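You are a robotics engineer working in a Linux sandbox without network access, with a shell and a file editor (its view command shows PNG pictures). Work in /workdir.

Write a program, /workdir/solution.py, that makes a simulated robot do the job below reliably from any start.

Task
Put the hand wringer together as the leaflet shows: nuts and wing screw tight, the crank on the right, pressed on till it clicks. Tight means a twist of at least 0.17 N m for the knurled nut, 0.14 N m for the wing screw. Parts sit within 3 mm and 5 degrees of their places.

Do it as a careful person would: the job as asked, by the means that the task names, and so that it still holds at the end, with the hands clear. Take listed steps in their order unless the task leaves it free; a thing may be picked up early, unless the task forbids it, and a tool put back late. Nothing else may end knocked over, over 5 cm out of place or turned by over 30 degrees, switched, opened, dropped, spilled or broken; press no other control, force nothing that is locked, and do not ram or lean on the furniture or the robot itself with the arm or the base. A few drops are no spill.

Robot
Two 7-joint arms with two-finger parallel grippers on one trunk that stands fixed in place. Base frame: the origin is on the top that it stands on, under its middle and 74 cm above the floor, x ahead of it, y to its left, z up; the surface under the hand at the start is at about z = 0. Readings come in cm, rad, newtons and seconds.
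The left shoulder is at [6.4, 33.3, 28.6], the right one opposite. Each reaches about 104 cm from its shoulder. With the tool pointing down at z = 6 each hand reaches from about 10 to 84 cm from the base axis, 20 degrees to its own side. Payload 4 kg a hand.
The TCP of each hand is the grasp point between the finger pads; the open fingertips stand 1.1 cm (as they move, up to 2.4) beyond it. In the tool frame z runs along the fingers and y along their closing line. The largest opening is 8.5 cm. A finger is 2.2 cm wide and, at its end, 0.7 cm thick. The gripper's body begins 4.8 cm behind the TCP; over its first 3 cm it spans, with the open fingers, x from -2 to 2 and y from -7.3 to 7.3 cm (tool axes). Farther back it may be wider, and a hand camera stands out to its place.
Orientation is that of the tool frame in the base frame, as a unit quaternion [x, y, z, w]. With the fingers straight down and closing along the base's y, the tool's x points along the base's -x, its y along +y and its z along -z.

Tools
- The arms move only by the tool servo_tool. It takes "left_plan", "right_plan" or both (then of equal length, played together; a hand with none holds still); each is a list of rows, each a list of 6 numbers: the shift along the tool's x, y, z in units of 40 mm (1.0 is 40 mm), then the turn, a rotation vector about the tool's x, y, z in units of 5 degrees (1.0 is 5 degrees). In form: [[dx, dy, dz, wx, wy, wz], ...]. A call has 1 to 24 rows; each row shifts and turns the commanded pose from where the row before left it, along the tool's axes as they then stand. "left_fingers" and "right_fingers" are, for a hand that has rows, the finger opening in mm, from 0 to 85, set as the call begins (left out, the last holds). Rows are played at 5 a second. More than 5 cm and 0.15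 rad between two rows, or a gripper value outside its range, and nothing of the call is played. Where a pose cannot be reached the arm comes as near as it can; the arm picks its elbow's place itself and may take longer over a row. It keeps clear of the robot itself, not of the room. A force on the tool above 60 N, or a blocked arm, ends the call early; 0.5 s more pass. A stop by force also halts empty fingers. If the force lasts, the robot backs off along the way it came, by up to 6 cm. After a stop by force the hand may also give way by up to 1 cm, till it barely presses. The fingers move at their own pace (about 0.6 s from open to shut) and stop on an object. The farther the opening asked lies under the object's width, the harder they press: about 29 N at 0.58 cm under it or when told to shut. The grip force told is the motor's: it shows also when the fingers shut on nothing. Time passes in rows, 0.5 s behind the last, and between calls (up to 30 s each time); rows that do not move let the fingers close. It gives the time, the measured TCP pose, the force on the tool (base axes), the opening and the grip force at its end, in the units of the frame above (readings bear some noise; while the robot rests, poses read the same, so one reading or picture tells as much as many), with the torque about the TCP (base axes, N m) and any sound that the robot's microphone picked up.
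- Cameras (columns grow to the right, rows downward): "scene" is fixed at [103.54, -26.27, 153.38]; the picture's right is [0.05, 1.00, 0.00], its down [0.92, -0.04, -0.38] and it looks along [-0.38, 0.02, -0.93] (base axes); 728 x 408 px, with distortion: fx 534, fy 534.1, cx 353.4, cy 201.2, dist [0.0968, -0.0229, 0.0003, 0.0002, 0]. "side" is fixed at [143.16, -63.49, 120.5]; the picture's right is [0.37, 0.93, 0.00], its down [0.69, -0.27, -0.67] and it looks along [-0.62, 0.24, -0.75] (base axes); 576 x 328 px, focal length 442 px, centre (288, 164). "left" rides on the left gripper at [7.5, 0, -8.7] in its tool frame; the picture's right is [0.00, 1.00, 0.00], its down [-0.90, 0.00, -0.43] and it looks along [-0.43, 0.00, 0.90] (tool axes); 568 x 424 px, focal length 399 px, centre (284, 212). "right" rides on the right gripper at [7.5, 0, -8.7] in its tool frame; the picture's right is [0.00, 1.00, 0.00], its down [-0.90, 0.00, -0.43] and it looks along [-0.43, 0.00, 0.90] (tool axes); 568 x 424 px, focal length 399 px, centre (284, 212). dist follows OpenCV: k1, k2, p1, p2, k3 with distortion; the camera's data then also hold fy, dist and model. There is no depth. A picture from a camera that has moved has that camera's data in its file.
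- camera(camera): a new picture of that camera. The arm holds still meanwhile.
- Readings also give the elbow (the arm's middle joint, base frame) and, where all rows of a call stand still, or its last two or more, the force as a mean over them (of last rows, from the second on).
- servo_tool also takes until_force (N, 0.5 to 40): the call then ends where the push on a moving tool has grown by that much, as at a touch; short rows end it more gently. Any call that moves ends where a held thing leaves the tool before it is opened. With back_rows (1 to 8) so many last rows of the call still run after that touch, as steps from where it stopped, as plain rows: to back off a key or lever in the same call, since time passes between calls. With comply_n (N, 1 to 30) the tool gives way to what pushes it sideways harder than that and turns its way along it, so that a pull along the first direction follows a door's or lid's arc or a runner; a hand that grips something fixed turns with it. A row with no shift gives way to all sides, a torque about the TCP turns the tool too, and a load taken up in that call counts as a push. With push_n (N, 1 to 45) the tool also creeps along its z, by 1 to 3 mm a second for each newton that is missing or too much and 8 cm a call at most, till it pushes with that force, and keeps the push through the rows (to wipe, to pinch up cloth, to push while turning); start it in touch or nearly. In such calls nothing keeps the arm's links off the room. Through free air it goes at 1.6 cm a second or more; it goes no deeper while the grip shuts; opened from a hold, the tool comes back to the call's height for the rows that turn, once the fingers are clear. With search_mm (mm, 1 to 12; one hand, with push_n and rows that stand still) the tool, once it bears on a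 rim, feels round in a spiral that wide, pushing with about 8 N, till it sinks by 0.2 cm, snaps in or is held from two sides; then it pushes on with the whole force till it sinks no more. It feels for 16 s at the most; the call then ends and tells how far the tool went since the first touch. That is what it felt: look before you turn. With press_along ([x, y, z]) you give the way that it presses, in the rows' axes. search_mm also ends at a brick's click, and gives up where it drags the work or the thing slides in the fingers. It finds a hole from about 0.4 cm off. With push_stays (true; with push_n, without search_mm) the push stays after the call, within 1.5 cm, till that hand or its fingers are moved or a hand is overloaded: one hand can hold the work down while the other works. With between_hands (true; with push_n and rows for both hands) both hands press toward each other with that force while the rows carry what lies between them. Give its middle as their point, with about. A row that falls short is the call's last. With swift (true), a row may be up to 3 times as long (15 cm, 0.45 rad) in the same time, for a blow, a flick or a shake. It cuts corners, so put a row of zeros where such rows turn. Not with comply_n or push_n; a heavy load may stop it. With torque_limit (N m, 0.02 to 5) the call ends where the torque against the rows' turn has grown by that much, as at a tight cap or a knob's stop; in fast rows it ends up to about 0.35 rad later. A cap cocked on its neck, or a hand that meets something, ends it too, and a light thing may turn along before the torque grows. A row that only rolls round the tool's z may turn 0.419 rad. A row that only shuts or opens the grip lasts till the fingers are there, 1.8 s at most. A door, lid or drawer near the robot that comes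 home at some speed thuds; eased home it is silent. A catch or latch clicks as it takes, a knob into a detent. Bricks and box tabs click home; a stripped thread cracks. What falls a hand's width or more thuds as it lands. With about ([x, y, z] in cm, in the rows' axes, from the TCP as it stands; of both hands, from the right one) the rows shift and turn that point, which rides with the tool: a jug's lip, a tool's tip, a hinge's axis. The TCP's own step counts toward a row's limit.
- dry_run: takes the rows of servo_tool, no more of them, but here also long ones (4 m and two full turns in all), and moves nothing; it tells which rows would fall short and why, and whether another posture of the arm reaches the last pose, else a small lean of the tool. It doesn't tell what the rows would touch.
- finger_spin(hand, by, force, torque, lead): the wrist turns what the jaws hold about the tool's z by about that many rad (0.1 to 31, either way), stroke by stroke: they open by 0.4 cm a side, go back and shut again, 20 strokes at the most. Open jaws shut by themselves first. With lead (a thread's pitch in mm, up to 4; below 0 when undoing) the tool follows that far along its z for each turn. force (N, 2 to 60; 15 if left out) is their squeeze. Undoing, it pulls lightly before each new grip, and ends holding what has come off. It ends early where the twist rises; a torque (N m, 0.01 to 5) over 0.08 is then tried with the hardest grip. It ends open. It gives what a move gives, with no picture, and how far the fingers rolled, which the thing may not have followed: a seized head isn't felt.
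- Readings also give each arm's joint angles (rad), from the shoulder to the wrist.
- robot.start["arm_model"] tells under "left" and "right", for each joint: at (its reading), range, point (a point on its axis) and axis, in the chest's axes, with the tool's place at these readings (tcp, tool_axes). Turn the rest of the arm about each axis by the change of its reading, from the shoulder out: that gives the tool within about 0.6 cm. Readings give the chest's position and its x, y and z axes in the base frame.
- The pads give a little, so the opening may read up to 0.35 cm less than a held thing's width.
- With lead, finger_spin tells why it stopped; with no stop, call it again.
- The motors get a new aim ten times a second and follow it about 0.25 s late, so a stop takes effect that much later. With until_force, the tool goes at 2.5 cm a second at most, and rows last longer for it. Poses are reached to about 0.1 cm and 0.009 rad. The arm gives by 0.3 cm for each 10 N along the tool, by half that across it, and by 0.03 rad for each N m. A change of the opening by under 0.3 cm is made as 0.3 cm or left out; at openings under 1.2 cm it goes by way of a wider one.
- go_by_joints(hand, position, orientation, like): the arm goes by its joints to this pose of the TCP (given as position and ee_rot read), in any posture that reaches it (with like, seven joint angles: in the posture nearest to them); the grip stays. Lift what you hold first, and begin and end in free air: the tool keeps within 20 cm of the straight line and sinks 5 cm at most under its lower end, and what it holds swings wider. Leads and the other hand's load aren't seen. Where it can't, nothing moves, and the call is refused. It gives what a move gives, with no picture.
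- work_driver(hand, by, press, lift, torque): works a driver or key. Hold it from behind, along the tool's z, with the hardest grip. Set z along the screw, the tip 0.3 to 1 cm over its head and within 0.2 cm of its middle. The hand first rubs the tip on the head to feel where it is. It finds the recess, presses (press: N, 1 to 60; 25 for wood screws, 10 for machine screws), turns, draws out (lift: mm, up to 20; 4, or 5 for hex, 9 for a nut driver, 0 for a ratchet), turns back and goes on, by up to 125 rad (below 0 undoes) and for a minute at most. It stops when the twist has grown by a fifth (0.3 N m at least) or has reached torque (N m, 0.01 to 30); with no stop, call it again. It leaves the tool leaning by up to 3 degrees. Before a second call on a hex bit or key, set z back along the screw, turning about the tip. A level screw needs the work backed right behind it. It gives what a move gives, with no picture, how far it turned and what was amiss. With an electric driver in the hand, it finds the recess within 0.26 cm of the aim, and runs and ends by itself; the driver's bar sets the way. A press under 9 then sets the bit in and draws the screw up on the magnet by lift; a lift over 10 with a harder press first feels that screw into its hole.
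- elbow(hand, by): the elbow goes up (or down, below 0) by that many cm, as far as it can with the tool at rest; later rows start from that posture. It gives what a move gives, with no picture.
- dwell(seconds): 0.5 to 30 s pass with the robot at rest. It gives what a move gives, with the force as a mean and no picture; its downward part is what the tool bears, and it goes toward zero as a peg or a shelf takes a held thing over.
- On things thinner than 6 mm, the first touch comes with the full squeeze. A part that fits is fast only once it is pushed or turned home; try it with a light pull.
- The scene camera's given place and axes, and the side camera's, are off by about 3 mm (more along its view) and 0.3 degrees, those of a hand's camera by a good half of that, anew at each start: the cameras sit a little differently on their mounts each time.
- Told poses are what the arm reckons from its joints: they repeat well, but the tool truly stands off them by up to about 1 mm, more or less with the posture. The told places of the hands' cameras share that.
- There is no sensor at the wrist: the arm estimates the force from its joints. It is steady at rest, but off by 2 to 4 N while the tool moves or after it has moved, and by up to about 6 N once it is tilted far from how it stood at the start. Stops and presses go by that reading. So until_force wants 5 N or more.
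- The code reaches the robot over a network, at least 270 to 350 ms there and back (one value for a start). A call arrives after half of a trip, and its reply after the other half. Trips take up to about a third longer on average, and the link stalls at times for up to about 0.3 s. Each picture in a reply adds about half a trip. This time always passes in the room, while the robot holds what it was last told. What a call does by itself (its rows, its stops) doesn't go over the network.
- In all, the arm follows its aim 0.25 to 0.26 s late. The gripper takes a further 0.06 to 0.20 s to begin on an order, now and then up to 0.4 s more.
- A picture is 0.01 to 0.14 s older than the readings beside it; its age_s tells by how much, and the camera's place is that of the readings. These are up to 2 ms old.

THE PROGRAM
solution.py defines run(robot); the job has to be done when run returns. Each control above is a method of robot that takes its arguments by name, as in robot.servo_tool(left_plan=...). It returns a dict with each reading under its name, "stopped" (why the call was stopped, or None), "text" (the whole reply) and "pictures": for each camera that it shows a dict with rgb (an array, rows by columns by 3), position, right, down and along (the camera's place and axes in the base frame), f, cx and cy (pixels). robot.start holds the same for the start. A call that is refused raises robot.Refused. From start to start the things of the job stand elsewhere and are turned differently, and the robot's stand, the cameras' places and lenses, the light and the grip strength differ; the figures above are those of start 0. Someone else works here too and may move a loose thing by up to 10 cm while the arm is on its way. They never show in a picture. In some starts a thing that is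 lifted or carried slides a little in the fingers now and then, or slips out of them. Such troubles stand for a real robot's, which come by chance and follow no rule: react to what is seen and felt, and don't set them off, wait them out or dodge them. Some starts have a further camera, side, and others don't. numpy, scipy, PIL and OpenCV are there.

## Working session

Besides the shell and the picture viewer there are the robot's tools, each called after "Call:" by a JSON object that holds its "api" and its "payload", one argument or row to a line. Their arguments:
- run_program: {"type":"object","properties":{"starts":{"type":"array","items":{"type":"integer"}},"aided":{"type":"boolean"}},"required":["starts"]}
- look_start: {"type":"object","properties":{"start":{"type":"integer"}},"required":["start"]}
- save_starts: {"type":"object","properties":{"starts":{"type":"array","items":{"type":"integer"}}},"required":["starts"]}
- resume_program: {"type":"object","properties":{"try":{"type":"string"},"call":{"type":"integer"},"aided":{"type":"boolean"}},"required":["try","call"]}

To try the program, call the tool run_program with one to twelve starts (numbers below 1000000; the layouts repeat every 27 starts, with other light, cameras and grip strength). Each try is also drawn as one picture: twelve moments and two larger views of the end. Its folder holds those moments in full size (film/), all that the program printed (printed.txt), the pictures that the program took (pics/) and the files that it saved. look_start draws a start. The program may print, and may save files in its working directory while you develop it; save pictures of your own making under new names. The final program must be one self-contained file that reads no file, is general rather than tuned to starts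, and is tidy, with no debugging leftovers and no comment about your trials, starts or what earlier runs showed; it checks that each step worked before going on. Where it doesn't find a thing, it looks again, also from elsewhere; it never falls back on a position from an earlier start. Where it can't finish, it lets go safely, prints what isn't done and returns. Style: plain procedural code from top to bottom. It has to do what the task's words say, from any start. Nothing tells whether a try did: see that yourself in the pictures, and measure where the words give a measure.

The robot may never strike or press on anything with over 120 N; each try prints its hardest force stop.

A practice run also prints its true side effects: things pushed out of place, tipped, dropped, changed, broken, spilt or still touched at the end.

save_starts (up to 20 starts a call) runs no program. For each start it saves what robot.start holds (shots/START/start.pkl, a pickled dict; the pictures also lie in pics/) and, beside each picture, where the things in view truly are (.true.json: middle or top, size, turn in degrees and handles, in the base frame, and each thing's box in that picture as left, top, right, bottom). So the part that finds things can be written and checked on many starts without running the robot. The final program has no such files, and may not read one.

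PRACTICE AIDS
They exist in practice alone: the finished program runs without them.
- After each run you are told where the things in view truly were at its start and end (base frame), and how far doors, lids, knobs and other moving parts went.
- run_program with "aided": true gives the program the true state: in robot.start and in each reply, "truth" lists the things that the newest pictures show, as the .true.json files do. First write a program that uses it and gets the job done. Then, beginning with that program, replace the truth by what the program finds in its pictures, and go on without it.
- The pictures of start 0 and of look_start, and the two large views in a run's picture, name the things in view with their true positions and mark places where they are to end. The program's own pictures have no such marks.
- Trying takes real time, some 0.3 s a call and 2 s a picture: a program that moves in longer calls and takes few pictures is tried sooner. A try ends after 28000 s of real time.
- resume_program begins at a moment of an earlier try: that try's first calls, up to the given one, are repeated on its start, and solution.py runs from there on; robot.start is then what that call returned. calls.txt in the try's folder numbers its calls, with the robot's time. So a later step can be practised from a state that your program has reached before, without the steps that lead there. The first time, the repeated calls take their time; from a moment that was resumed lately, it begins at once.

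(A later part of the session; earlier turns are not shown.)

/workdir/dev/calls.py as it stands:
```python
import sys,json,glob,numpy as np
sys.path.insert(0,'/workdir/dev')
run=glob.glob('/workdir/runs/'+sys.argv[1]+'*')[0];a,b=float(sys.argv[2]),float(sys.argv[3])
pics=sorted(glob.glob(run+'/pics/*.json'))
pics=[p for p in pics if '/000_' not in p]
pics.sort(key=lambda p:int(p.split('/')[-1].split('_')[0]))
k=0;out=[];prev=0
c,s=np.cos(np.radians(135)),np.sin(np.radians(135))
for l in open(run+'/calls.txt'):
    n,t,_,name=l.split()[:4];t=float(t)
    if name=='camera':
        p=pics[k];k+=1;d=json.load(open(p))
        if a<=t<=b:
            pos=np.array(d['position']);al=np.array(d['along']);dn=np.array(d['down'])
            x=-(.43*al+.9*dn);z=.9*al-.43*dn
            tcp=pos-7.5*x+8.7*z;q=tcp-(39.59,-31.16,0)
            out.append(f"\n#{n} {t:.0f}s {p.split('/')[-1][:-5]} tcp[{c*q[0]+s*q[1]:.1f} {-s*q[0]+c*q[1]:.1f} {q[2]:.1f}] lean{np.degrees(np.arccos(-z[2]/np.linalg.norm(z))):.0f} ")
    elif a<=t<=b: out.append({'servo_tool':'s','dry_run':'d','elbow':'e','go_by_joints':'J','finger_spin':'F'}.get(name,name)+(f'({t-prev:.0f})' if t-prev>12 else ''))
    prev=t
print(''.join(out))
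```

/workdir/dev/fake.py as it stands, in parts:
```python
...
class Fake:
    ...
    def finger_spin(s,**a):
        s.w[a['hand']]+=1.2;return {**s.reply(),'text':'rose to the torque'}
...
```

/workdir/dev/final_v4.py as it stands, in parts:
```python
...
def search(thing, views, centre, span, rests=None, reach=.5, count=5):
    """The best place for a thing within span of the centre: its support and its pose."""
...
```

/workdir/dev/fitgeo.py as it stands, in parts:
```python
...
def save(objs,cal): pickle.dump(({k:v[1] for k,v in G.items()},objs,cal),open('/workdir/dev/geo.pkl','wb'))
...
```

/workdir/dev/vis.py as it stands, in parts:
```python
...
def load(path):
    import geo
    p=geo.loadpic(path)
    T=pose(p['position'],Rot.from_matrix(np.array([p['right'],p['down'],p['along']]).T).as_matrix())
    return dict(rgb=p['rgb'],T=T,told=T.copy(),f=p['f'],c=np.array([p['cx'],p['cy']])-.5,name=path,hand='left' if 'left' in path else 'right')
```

View /workdir/v/a.png

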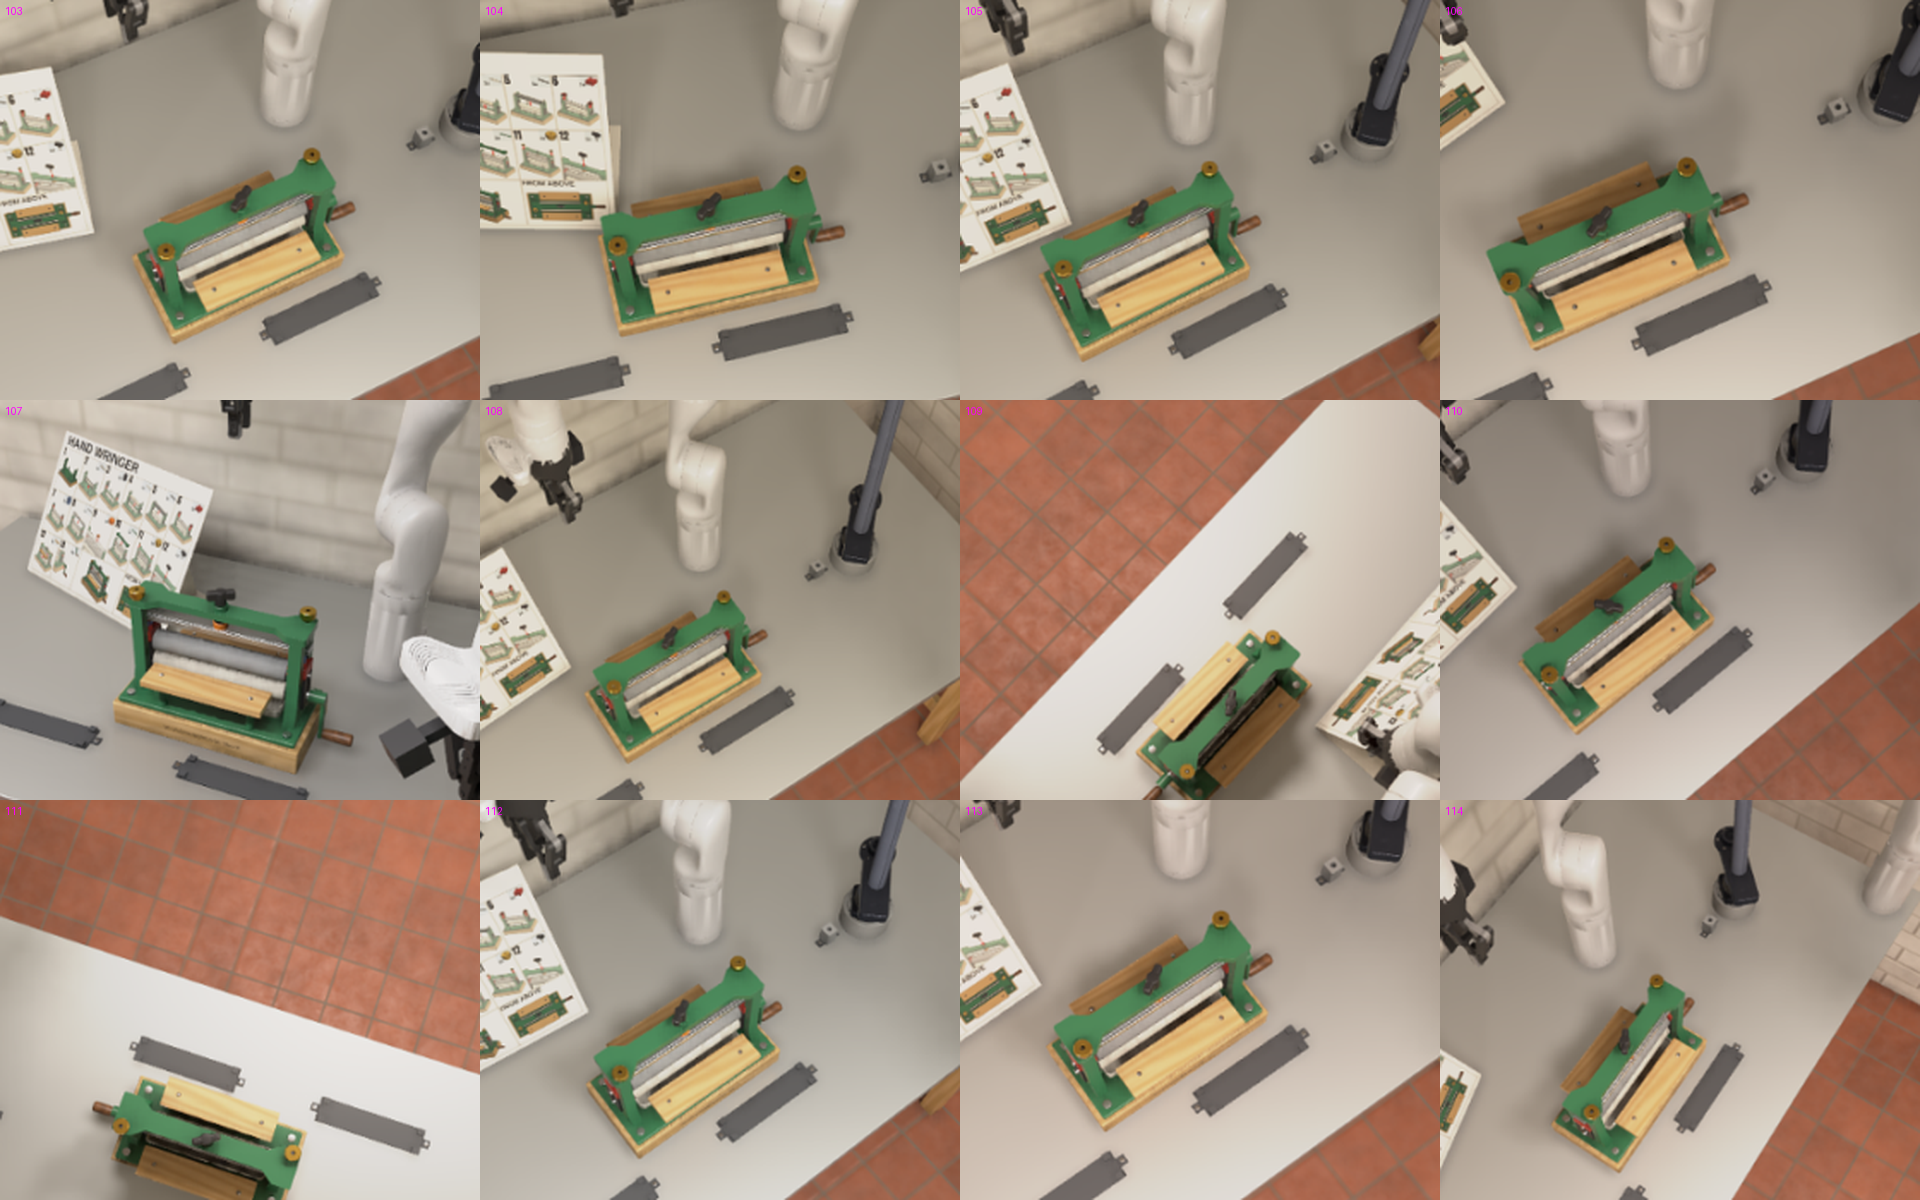

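View /workdir/v/b.png

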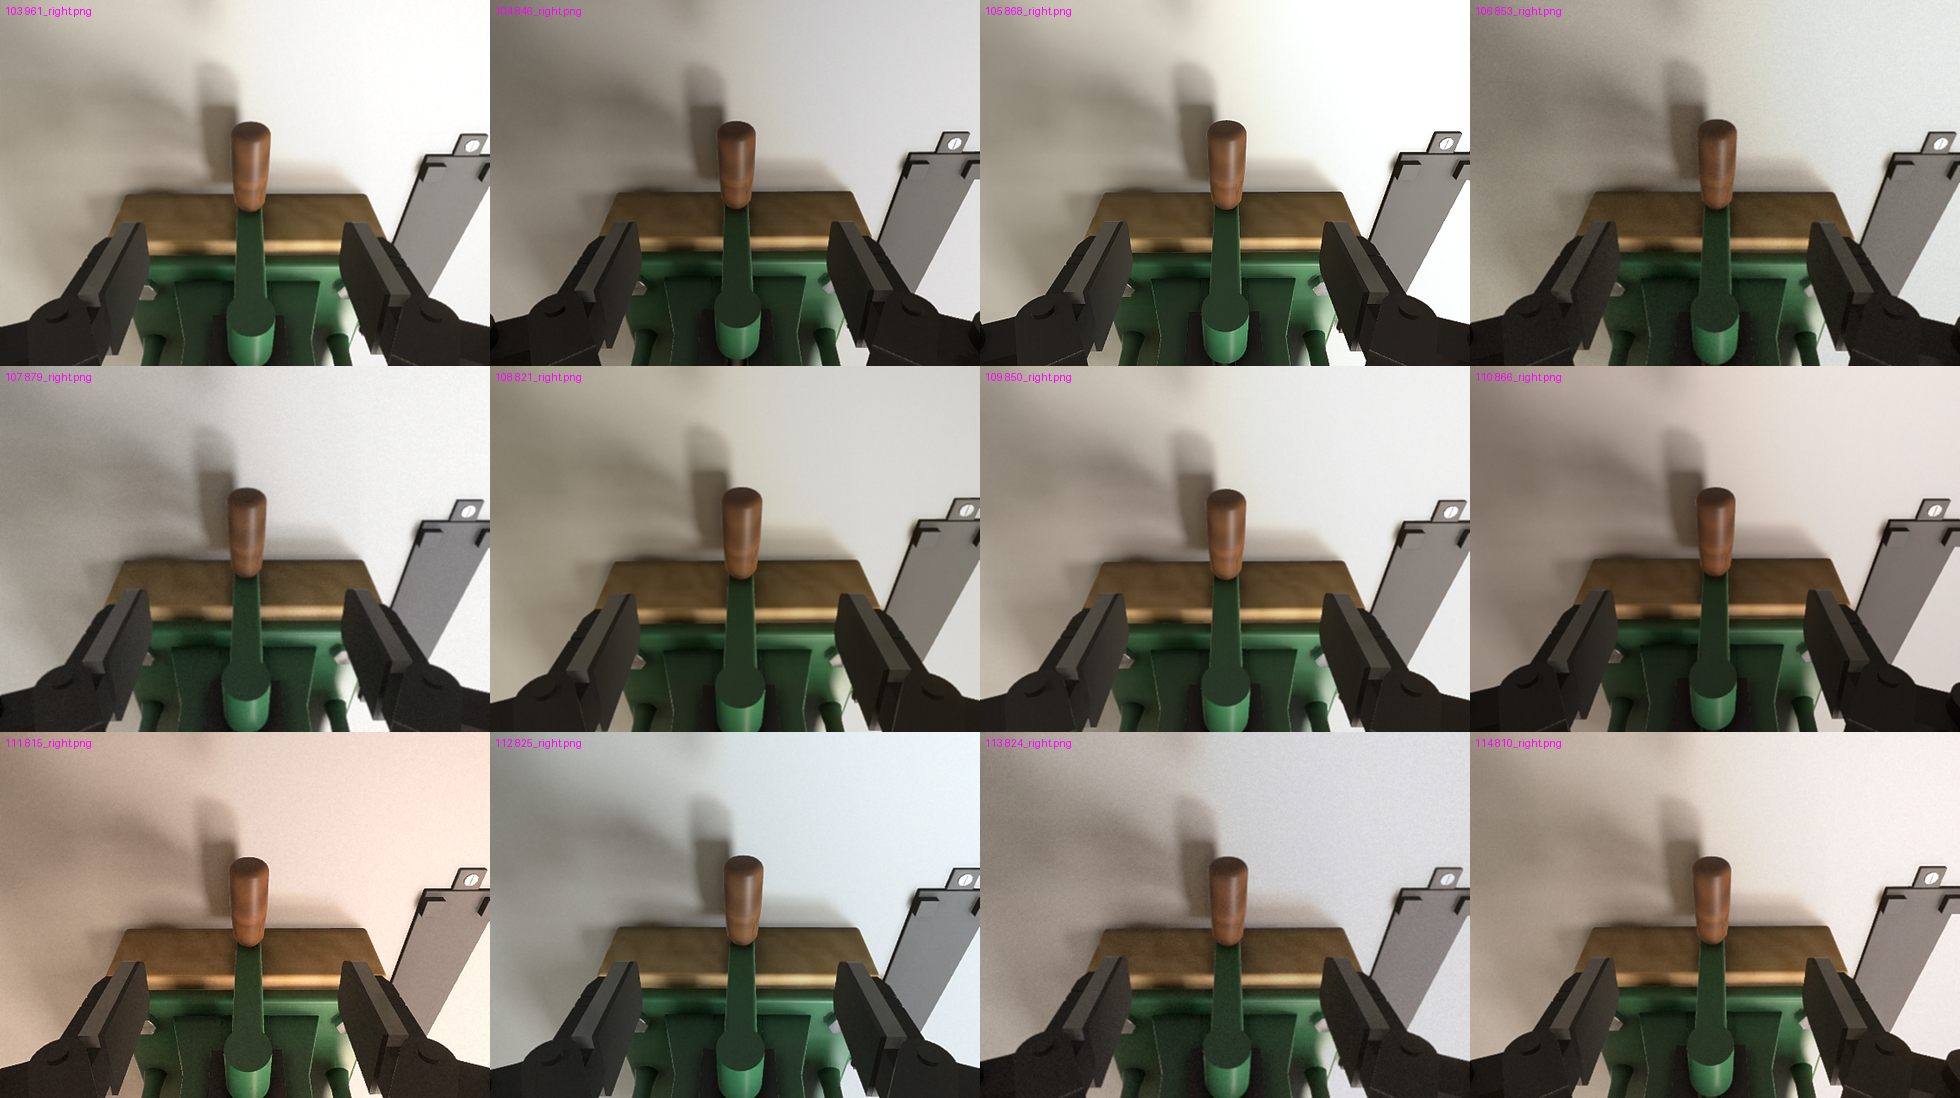

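```bash
cd /workdir; python3 - <<'E'
import json,numpy as np,subprocess,re,glob
for run in ['041_start%d'%s for s in (104,105,107,109,110,111)]:
    out=subprocess.run(['python3','dev/calls.py',run,'100','9999'],capture_output=True,text=True).stdout.split('\n')
    l=[l for l in out if 'F(' in l and re.search(r'tcp\[-?0\.\d -?0\.\d',l)][0]
    d=json.load(open(f'runs/{run}/pics/{l.split()[2]}.json'))
    print(run,'jaw line before turning (deg, mod 180):',round(np.degrees(np.arctan2(d['right'][1],d['right'][0]))%180))
E
cmp solution.py dev/final_v4.py && echo saved
cat > solution.py <<'E'
def run(robot):
    def wings():
        for camera in ('scene', 'right'):
            print(camera, [t for t in robot.camera(camera=camera).get('truth', []) if 'wing' in str(t) or 'nut' in str(t)])
    wings()
    for torque in (.14, .18):
        r = robot.finger_spin(hand='right', by=0.6, torque=torque, lead=1.2)
        print(torque, r['text'][:700])
        wings()
E
```

```text
041_start104 jaw line before turning (deg, mod 180): 166
041_start105 jaw line before turning (deg, mod 180): 165
041_start107 jaw line before turning (deg, mod 180): 165
041_start109 jaw line before turning (deg, mod 180): 165
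041_start110 jaw line before turning (deg, mod 180): 75
041_start111 jaw line before turning (deg, mod 180): 165
saved
```

Call:
{"api": "resume_program", "payload": {
  "try": "041_start110",
  "call": 646,
  "aided": true
}}

```text
start 110: the program ran to its end; ended at 1827 s after 8 calls; force stops 0; side effects: none; picture: runs/042_start110/film.png
truly, at the start (base frame, cm): drip pan middle [30.6, 6.8, 0.8], turned 136.0 degrees; bearing block middle [19.5, -36.6, 2.8], turned 109.0 degrees; bearing block middle [16.1, -19.8, 2.8], turned 135.0 degrees; long roller middle [67.3, -40.2, 2.2], turned -135.0 degrees; short roller middle [42.6, -15.4, 2.2], turned -135.0 degrees; pressure block middle [27.0, -16.7, 1.5], turned 132.0 degrees; pressure block middle [19.8, -15.4, 1.5], turned 144.0 degrees; coil spring middle [11.3, -8.4, 1.1], turned 103.0 degrees; coil spring middle [15.5, -5.0, 1.1], turned 172.0 degrees; pressure bar middle [55.1, -11.1, 0.8], turned 135.0 degrees; thrust pad middle [27.9, -9.4, 0.5], turned 114.0 degrees; top bar middle [78.8, -38.6, 1.0], turned 134.0 degrees; feed board middle [68.9, -52.3, 0.6], turned 137.0 degrees; feed board middle [54.2, -54.3, 0.6], turned 147.0 degrees; knurled nut middle [7.5, -13.6, 0.8], turned 159.0 degrees; knurled nut middle [18.2, 5.7, 0.8], turned 157.0 degrees
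truly, at the end (base frame, cm): drip pan middle [39.6, -31.1, 6.3], turned 135.0 degrees; bearing block middle [48.9, -40.3, 10.7], turned 135.0 degrees; bearing block middle [30.4, -21.9, 10.7], turned 135.0 degrees; long roller middle [38.9, -30.3, 9.7], turned -135.0 degrees; short roller middle [39.6, -31.1, 13.3], turned -135.0 degrees; pressure block middle [30.4, -21.9, 15.3], turned 135.0 degrees; pressure block middle [48.8, -40.3, 15.3], turned 135.0 degrees; coil spring middle [49.0, -40.3, 16.6], turned 154.0 degrees; pressure bar middle [39.6, -31.1, 18.5], turned 135.0 degrees; thrust pad middle [39.6, -31.1, 19.2], turned 83.0 degrees; top bar middle [39.5, -31.1, 21.5], turned 135.0 degrees; feed board middle [68.9, -52.3, 0.6], turned 137.0 degrees; feed board middle [54.2, -54.3, 0.6], turned 147.0 degrees; knurled nut middle [50.4, -38.7, 22.5], turned 79.0 degrees; knurled nut middle [28.8, -23.5, 22.5], turned 98.0 degrees; wing screw middle [39.5, -31.1, 22.4], turned -96.0 degrees
ght_width: 6.53
right_finger_force: 0.1
right_joint angles: [0.017, 0.129, -0.019, 1.904, -0.016, 1.107, -0.168]
right_elbow: [11.41, -33.39, 70.31]
chest position: [-0.
scene [{'name': 'knurled nut', 'centre': [50.4, -38.7, 22.5], 'size': [2.5, 2.5, 1.6], 'yaw': 79.0, 'tilt': 0, 'foot_top_z': [21.7, 23.3]}, {'name': 'knurled nut', 'centre': [28.8, -23.5, 22.5], 'size': [2.5, 2.5, 1.6], 'yaw': 98.0, 'tilt': 0, 'foot_top_z': [21.7, 23.3]}, {'name': 'wing screw', 'centre': [39.5, -31.1, 22.4], 'size': [4.4, 1.8, 5.0], 'yaw': -96.0, 'tilt': 0, 'foot_top_z': [19.9, 24.9]}]
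right [{'name': 'knurled nut', 'centre': [50.4, -38.7, 22.5], 'size': [2.5, 2.5, 1.6], 'yaw': 79.0, 'tilt': 0, 'foot_top_z': [21.7, 23.3]}, {'name': 'knurled nut', 'centre': [28.8, -23.5, 22.5], 'size': [2.5, 2.5, 1.6], 'yaw': 98.0, 'tilt': 0, 'foot_top_z': [21.7, 23.3]}, {'name': 'wing screw', 'centre': [39.5, -31.1, 22.4], 'size': [4.4, 1.8, 5.0], 'yaw': -96.0, 'tilt': 0, 'foot_top_z': [19.9, 24.9]}]
0.18 clock: 1825.5
left_position: [41.87, 29.86, 38.03]
left_ee_rot: [0.999, -0.043, 0.001, 0.0]
left_ft_force: [-2.2, 1.0, -1.1]
left_mean force: [-2.29, 1.11, -1.03]
left_moment: [-0.28, -0.54, 0.09]
left_width: 2.57
left_finger_force: 0.0
left_joint angles: [0.389, 0.103, 0.349, 1.518, -0.035, 1.524, 0.045]
left_elbow: [10.49, 31.81, 70.39]
right_position: [39.6, -31.2, 25.38]
right_ee_rot: [0.997, -0.072, 0.002, -0.009]
right_ft_force: [-0.2, 0.2, 0.6]
right_mean force: [-0.23, 0.27, 0.6]
right_moment: [-0.01, 0.06, -0.07]
right_width: 6.48
right_finger_force: 0.1
right_joint angles: [0.017, 0.127, -0.019, 1.906, -0.016, 1.103, -0.175]
right_elbow: [11.29, -33.39, 70.3]
chest position: [-0.02
scene [{'name': 'knurled nut', 'centre': [50.4, -38.7, 22.5], 'size': [2.5, 2.5, 1.6], 'yaw': 79.0, 'tilt': 0, 'foot_top_z': [21.7, 23.3]}, {'name': 'knurled nut', 'centre': [28.8, -23.5, 22.5], 'size': [2.5, 2.5, 1.6], 'yaw': 98.0, 'tilt': 0, 'foot_top_z': [21.7, 23.3]}, {'name': 'wing screw', 'centre': [39.5, -31.1, 22.4], 'size': [4.4, 1.8, 5.0], 'yaw': -96.0, 'tilt': 0, 'foot_top_z': [19.9, 24.9]}]
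right [{'name': 'knurled nut', 'centre': [50.4, -38.7, 22.5], 'size': [2.5, 2.5, 1.6], 'yaw': 79.0, 'tilt': 0, 'foot_top_z': [21.7, 23.3]}, {'name': 'knurled nut', 'centre': [28.8, -23.5, 22.5], 'size': [2.5, 2.5, 1.6], 'yaw': 98.0, 'tilt': 0, 'foot_top_z': [21.7, 23.3]}, {'name': 'wing screw', 'centre': [39.5, -31.1, 22.4], 'size': [4.4, 1.8, 5.0], 'yaw': -96.0, 'tilt': 0, 'foot_top_z': [19.9, 24.9]}]
```

```bash
cd /workdir; grep -h -o "[^.;]*rose to[^.;]*.\{0,80\}" runs/042_start110/printed.txt | head -3; cat > solution.py <<'E'
def run(robot):
    def nuts():
        print([(t['centre'], t['yaw']) for t in robot.camera(camera='scene').get('truth', []) + robot.camera(camera='right').get('truth', []) if 'nut' in t['name']])
    nuts()
    for torque in (.17, .2):
        r = robot.finger_spin(hand='right', by=0.6, torque=torque, lead=1.2)
        print(torque, r['right_position'], r['stopped'], [l[:300] for l in r['text'].split('\n') if 'torque' in l or 'rolled' in l])
        nuts()
E
```

```text
(no output)
```

Call:
{"api": "resume_program", "payload": {
  "try": "041_start110",
  "call": 580,
  "aided": true
}}

```text
start 110: the program ran to its end; ended at 1503 s after 8 calls; force stops 0; side effects: none; picture: runs/043_start110/film.png
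truly, at the start (base frame, cm): drip pan middle [30.6, 6.8, 0.8], turned 136.0 degrees; bearing block middle [19.5, -36.6, 2.8], turned 109.0 degrees; bearing block middle [16.1, -19.8, 2.8], turned 135.0 degrees; long roller middle [67.3, -40.2, 2.2], turned -135.0 degrees; short roller middle [42.6, -15.4, 2.2], turned -135.0 degrees; pressure block middle [27.0, -16.7, 1.5], turned 132.0 degrees; pressure block middle [19.8, -15.4, 1.5], turned 144.0 degrees; coil spring middle [11.3, -8.4, 1.1], turned 103.0 degrees; coil spring middle [15.5, -5.0, 1.1], turned 172.0 degrees; pressure bar middle [55.1, -11.1, 0.8], turned 135.0 degrees; thrust pad middle [27.9, -9.4, 0.5], turned 114.0 degrees; top bar middle [78.8, -38.6, 1.0], turned 134.0 degrees; feed board middle [68.9, -52.3, 0.6], turned 137.0 degrees; feed board middle [54.2, -54.3, 0.6], turned 147.0 degrees; knurled nut middle [7.5, -13.6, 0.8], turned 159.0 degrees; knurled nut middle [18.2, 5.7, 0.8], turned 157.0 degrees
truly, at the end (base frame, cm): drip pan middle [39.6, -31.1, 6.3], turned 135.0 degrees; bearing block middle [48.9, -40.3, 10.7], turned 135.0 degrees; bearing block middle [30.4, -21.9, 10.7], turned 135.0 degrees; long roller middle [38.9, -30.3, 9.7], turned -135.0 degrees; short roller middle [39.6, -31.1, 13.3], turned -135.0 degrees; pressure block middle [30.4, -21.9, 15.3], turned 135.0 degrees; pressure block middle [48.8, -40.3, 15.3], turned 135.0 degrees; coil spring middle [49.0, -40.3, 16.6], turned 154.0 degrees; pressure bar middle [39.6, -31.1, 18.5], turned 135.0 degrees; thrust pad middle [39.6, -31.1, 19.2], turned 83.0 degrees; top bar middle [39.5, -31.1, 21.5], turned 135.0 degrees; feed board middle [68.9, -52.3, 0.6], turned 137.0 degrees; feed board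 middle [54.2, -54.3, 0.6], turned 147.0 degrees; knurled nut middle [50.4, -38.7, 22.5], turned 79.0 degrees; knurled nut middle [28.8, -23.5, 22.5], turned 96.0 degrees; wing screw middle [5.7, -7.1, 2.9], turned 135.0 degrees
[([50.4, -38.7, 22.5], 79.0), ([28.8, -23.5, 22.5], 97.0), ([50.4, -38.7, 22.5], 79.0), ([28.8, -23.5, 22.5], 97.0)]
0.17 [29.03, -23.58, 24.11] the twist at the wrist rose to the torque asked for ['fingers rolled: 0.0', 'stopped: the twist at the wrist rose to the torque asked for']
[([50.4, -38.7, 22.5], 79.0), ([28.8, -23.5, 22.5], 96.0), ([50.4, -38.7, 22.5], 79.0), ([28.8, -23.5, 22.5], 96.0)]
0.2 [28.99, -23.58, 24.11] the twist at the wrist rose to the torque asked for ['fingers rolled: 0.0', 'stopped: the twist at the wrist rose to the torque asked for']
[([50.4, -38.7, 22.5], 79.0), ([28.8, -23.5, 22.5], 96.0), ([50.4, -38.7, 22.5], 79.0), ([28.8, -23.5, 22.5], 96.0)]
```

```bash
cd /workdir; cp dev/final_v4.py solution.py; cmp solution.py runs/041_start114/solution.py && echo "solution.py = the tested build"; python3 dev/lint.py; python3 -c "import ast;ast.parse(open('solution.py').read())"; grep -nE "open\(|pickle|truth|_dv|log\(|print\(" solution.py
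python3 - <<'E'
from PIL import Image, ImageDraw
import glob,os
ev=[(103,190,198),(104,723,734),(105,402,422),(106,335,349),(107,730,739),(109,293,307),(110,410,419),(113,252,264)]
w,h=480,358
m=Image.new('RGB',(4*w,4*h));i=0
for s,*ns in ev:
    for n in ns:
        f=glob.glob(f'runs/041_start{s}/pics/{n:03d}_*.png')[0]
        im=Image.open(f).convert('RGB').resize((w,h),Image.LANCZOS)
        ImageDraw.Draw(im).text((5,5),f'{s} {os.path.basename(f)}',fill=(255,0,255))
        m.paste(im,((i%4)*w,(i//4)*h));i+=1
m.save('v/a.png')
E
python3 dev/calls.py 041_start103 300 640; python3 dev/calls.py 041_start104 1810 1860
```

```text
solution.py = the tested build
1061:    cast = np.log(shot['rgb'][-40:-10, np.r_[15:60, -60:-15]].mean((0, 1)) / FINGER_COLOUR)
2000:        print('The wringer is put together.')
2002:        print(f'Stopped: {trouble}. Not in place:', ', '.join(thing.name for thing in W.things if not thing.fixed) or 'all parts')
2007:            print(f'The {hand} hand stays where it is: {trouble}.')
J(37)edsese
#122 343s 148_left tcp[16.7 12.7 16.4] lean20 Jdsssese
#131 364s 158_left tcp[17.1 10.7 15.6] lean20 JJ(36)eds
#137 411s 166_left tcp[27.5 8.3 16.9] lean0 Jdssssse
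#146 429s 176_left tcp[27.6 10.3 16.9] lean0 Jdsss
#152 443s 182_left tcp[23.5 9.6 16.3] lean20 dsdsse
#159 460s 190_right tcp[38.1 -20.9 8.5] lean0 sssssds
#167 472s 198_right tcp[35.7 -20.7 27.0] lean0 ds
#170 476s 202_right tcp[45.4 -23.7 25.9] lean0 dse
#174 484s 206_right tcp[34.3 -12.6 18.8] lean40 dss
#178 492s 210_right tcp[49.5 -16.1 24.5] lean20 dssssssse
#188 512s 221_right tcp[47.4 -24.3 8.5] lean0 ssssdssss
#198 530s 232_right tcp[-0.0 -12.8 15.0] lean0 ssds
#203 542s 237_right tcp[-0.0 0.2 14.9] lean0 
#204 543s 238_left tcp[11.6 -15.3 28.2] lean45 ss
#207 549s 241_right tcp[0.1 0.1 9.3] lean0 
#208 550s 242_left tcp[11.6 -15.3 28.2] lean45 s
#210 552s 244_right tcp[0.0 0.2 9.3] lean0 
#211 553s 245_left tcp[11.6 -15.3 28.2] lean45 sss(18)ss
#217 580s 252_right tcp[0.3 0.1 12.3] lean0 
#218 580s 253_left tcp[11.6 -15.3 28.2] lean45 dsdssse
#226 596s 262_right tcp[27.6 8.7 12.7] lean24 ssssedsssssds
#240 630s 277_right tcp[-13.1 -0.7 30.4] lean24 
#241 631s 278_left tcp[1.3 0.6 31.6] lean45 ss
#244 635s 281_right tcp[-13.0 -0.6 27.9] lean23 
#245 636s 282_left tcp[1.3 0.5 31.6] lean45 s
#247 638s 284_right tcp[-13.0 -0.5 27.9] lean24 
#248 638s 285_left tcp[1.3 0.5 31.6] lean45 
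ds
#661 1815s 723_right tcp[-33.4 3.9 8.2] lean0 ssssds
#668 1825s 730_right tcp[-33.8 3.9 8.3] lean12 dse
#672 1832s 734_right tcp[-34.3 4.7 26.9] lean0 eds
#676 1837s 738_right tcp[-37.1 10.9 24.1] lean0 ds
#679 1843s 741_right tcp[-38.9 8.1 24.0] lean0 ds
#682 1847s 744_right tcp[-31.5 2.0 22.3] lean20 ds
#685 1856s 747_right tcp[-37.6 9.1 8.3] lean0 ss
```

View /workdir/v/a.png

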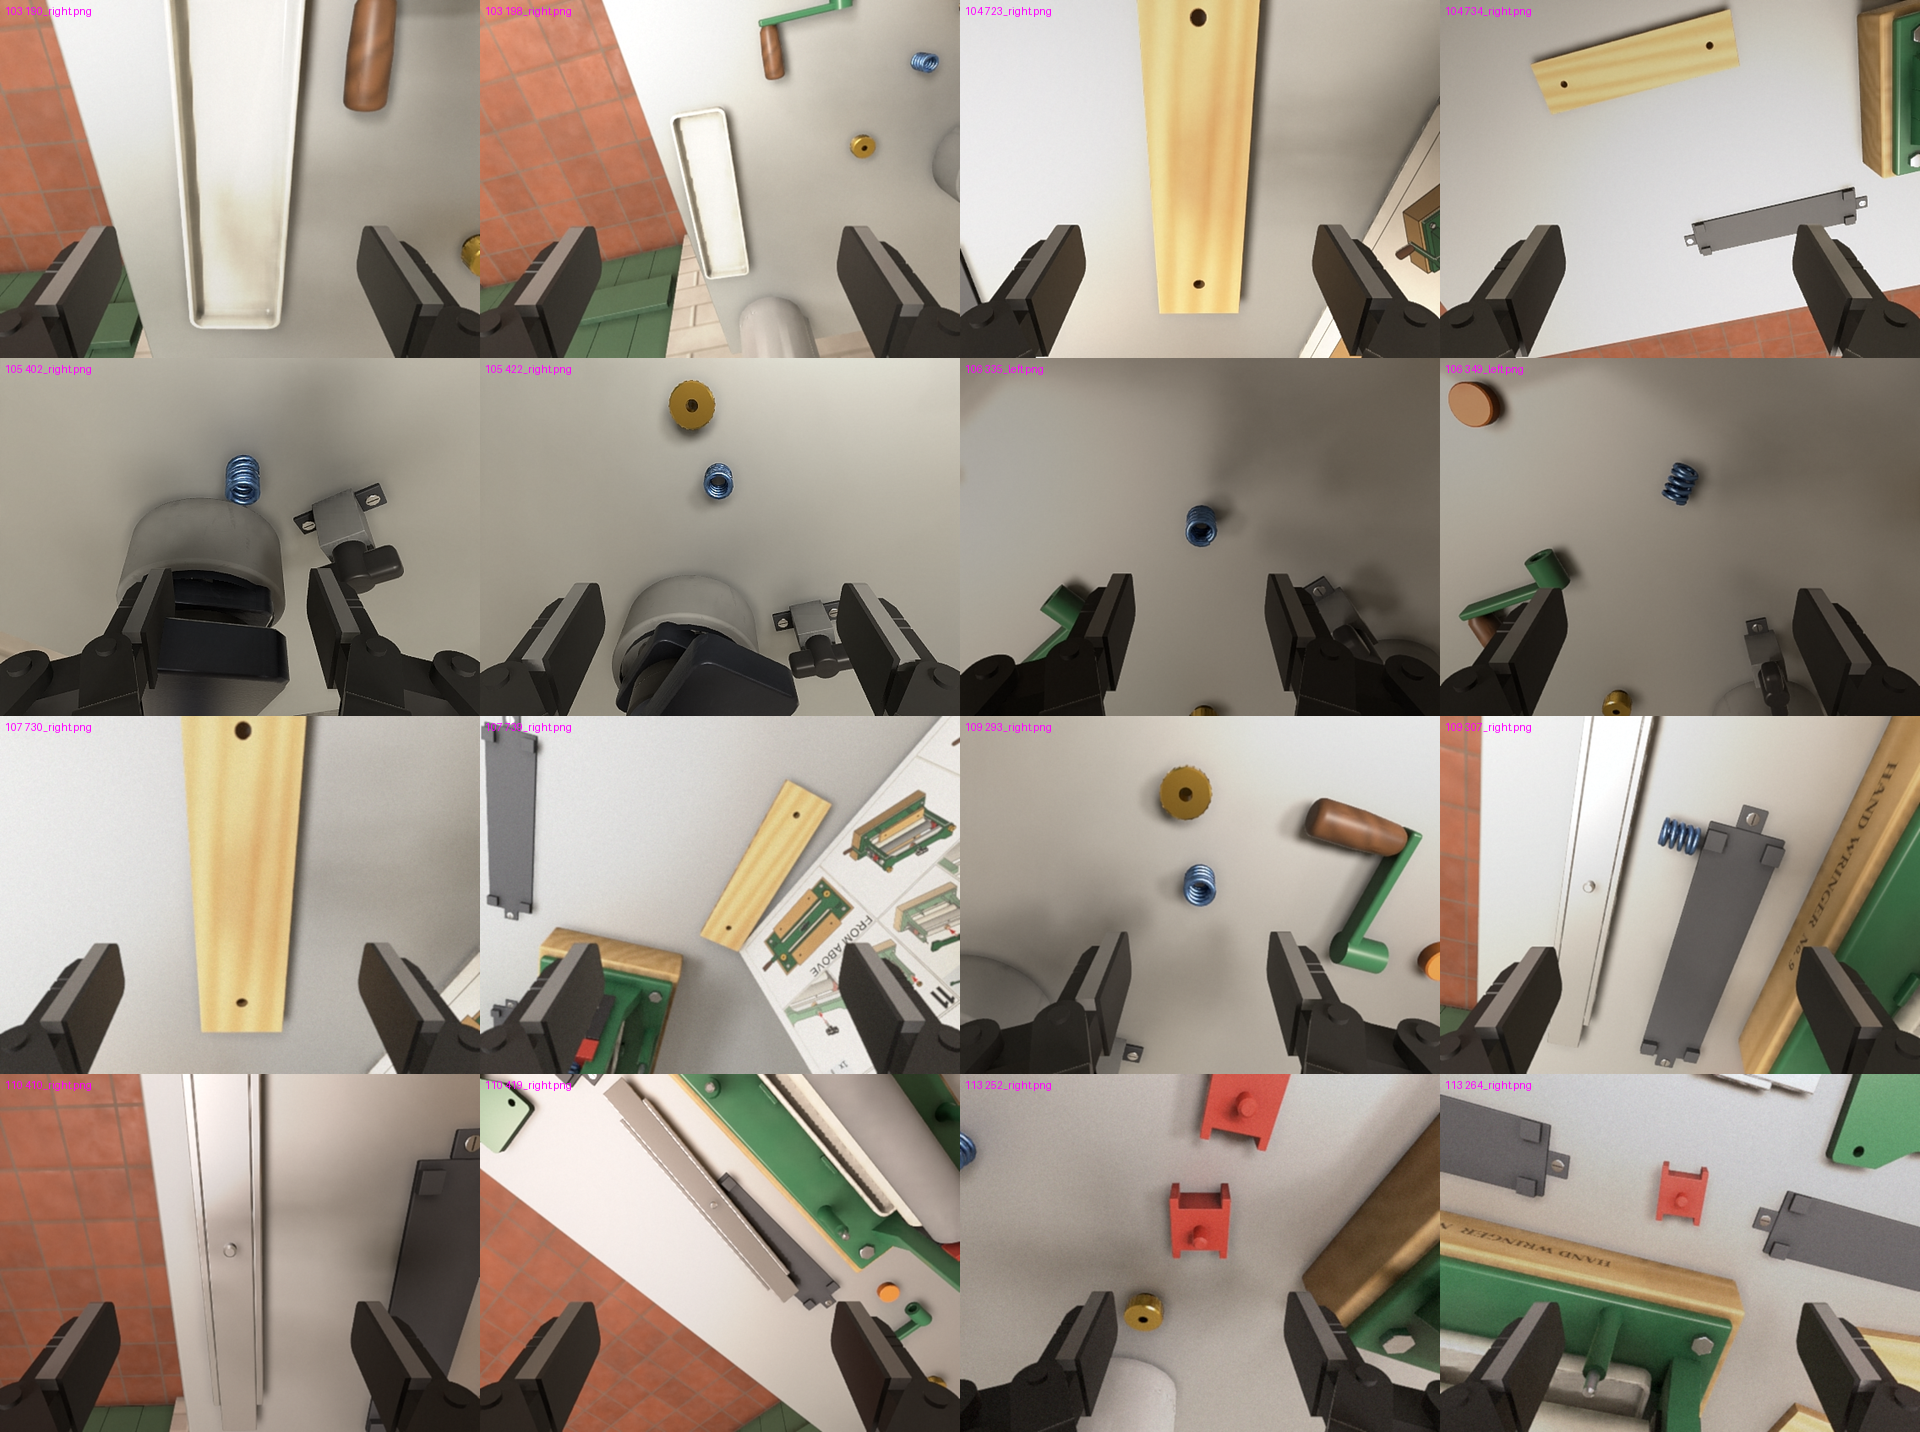

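```bash
cd /workdir && cmp solution.py dev/final_v4.py && echo "same as final_v4" && ls runs/041_start114 | head -20 && python3 -c "import ast;ast.parse(open('solution.py').read());print('parses')" && wc -l solution.py && grep -nE "open\(|np\.load|pickle|imwrite|\.save\(|truth" solution.py | head
```

```text
same as final_v4
calls.txt
film
film.png
pics
printed.txt
solution.py
parses
2007 solution.py
```

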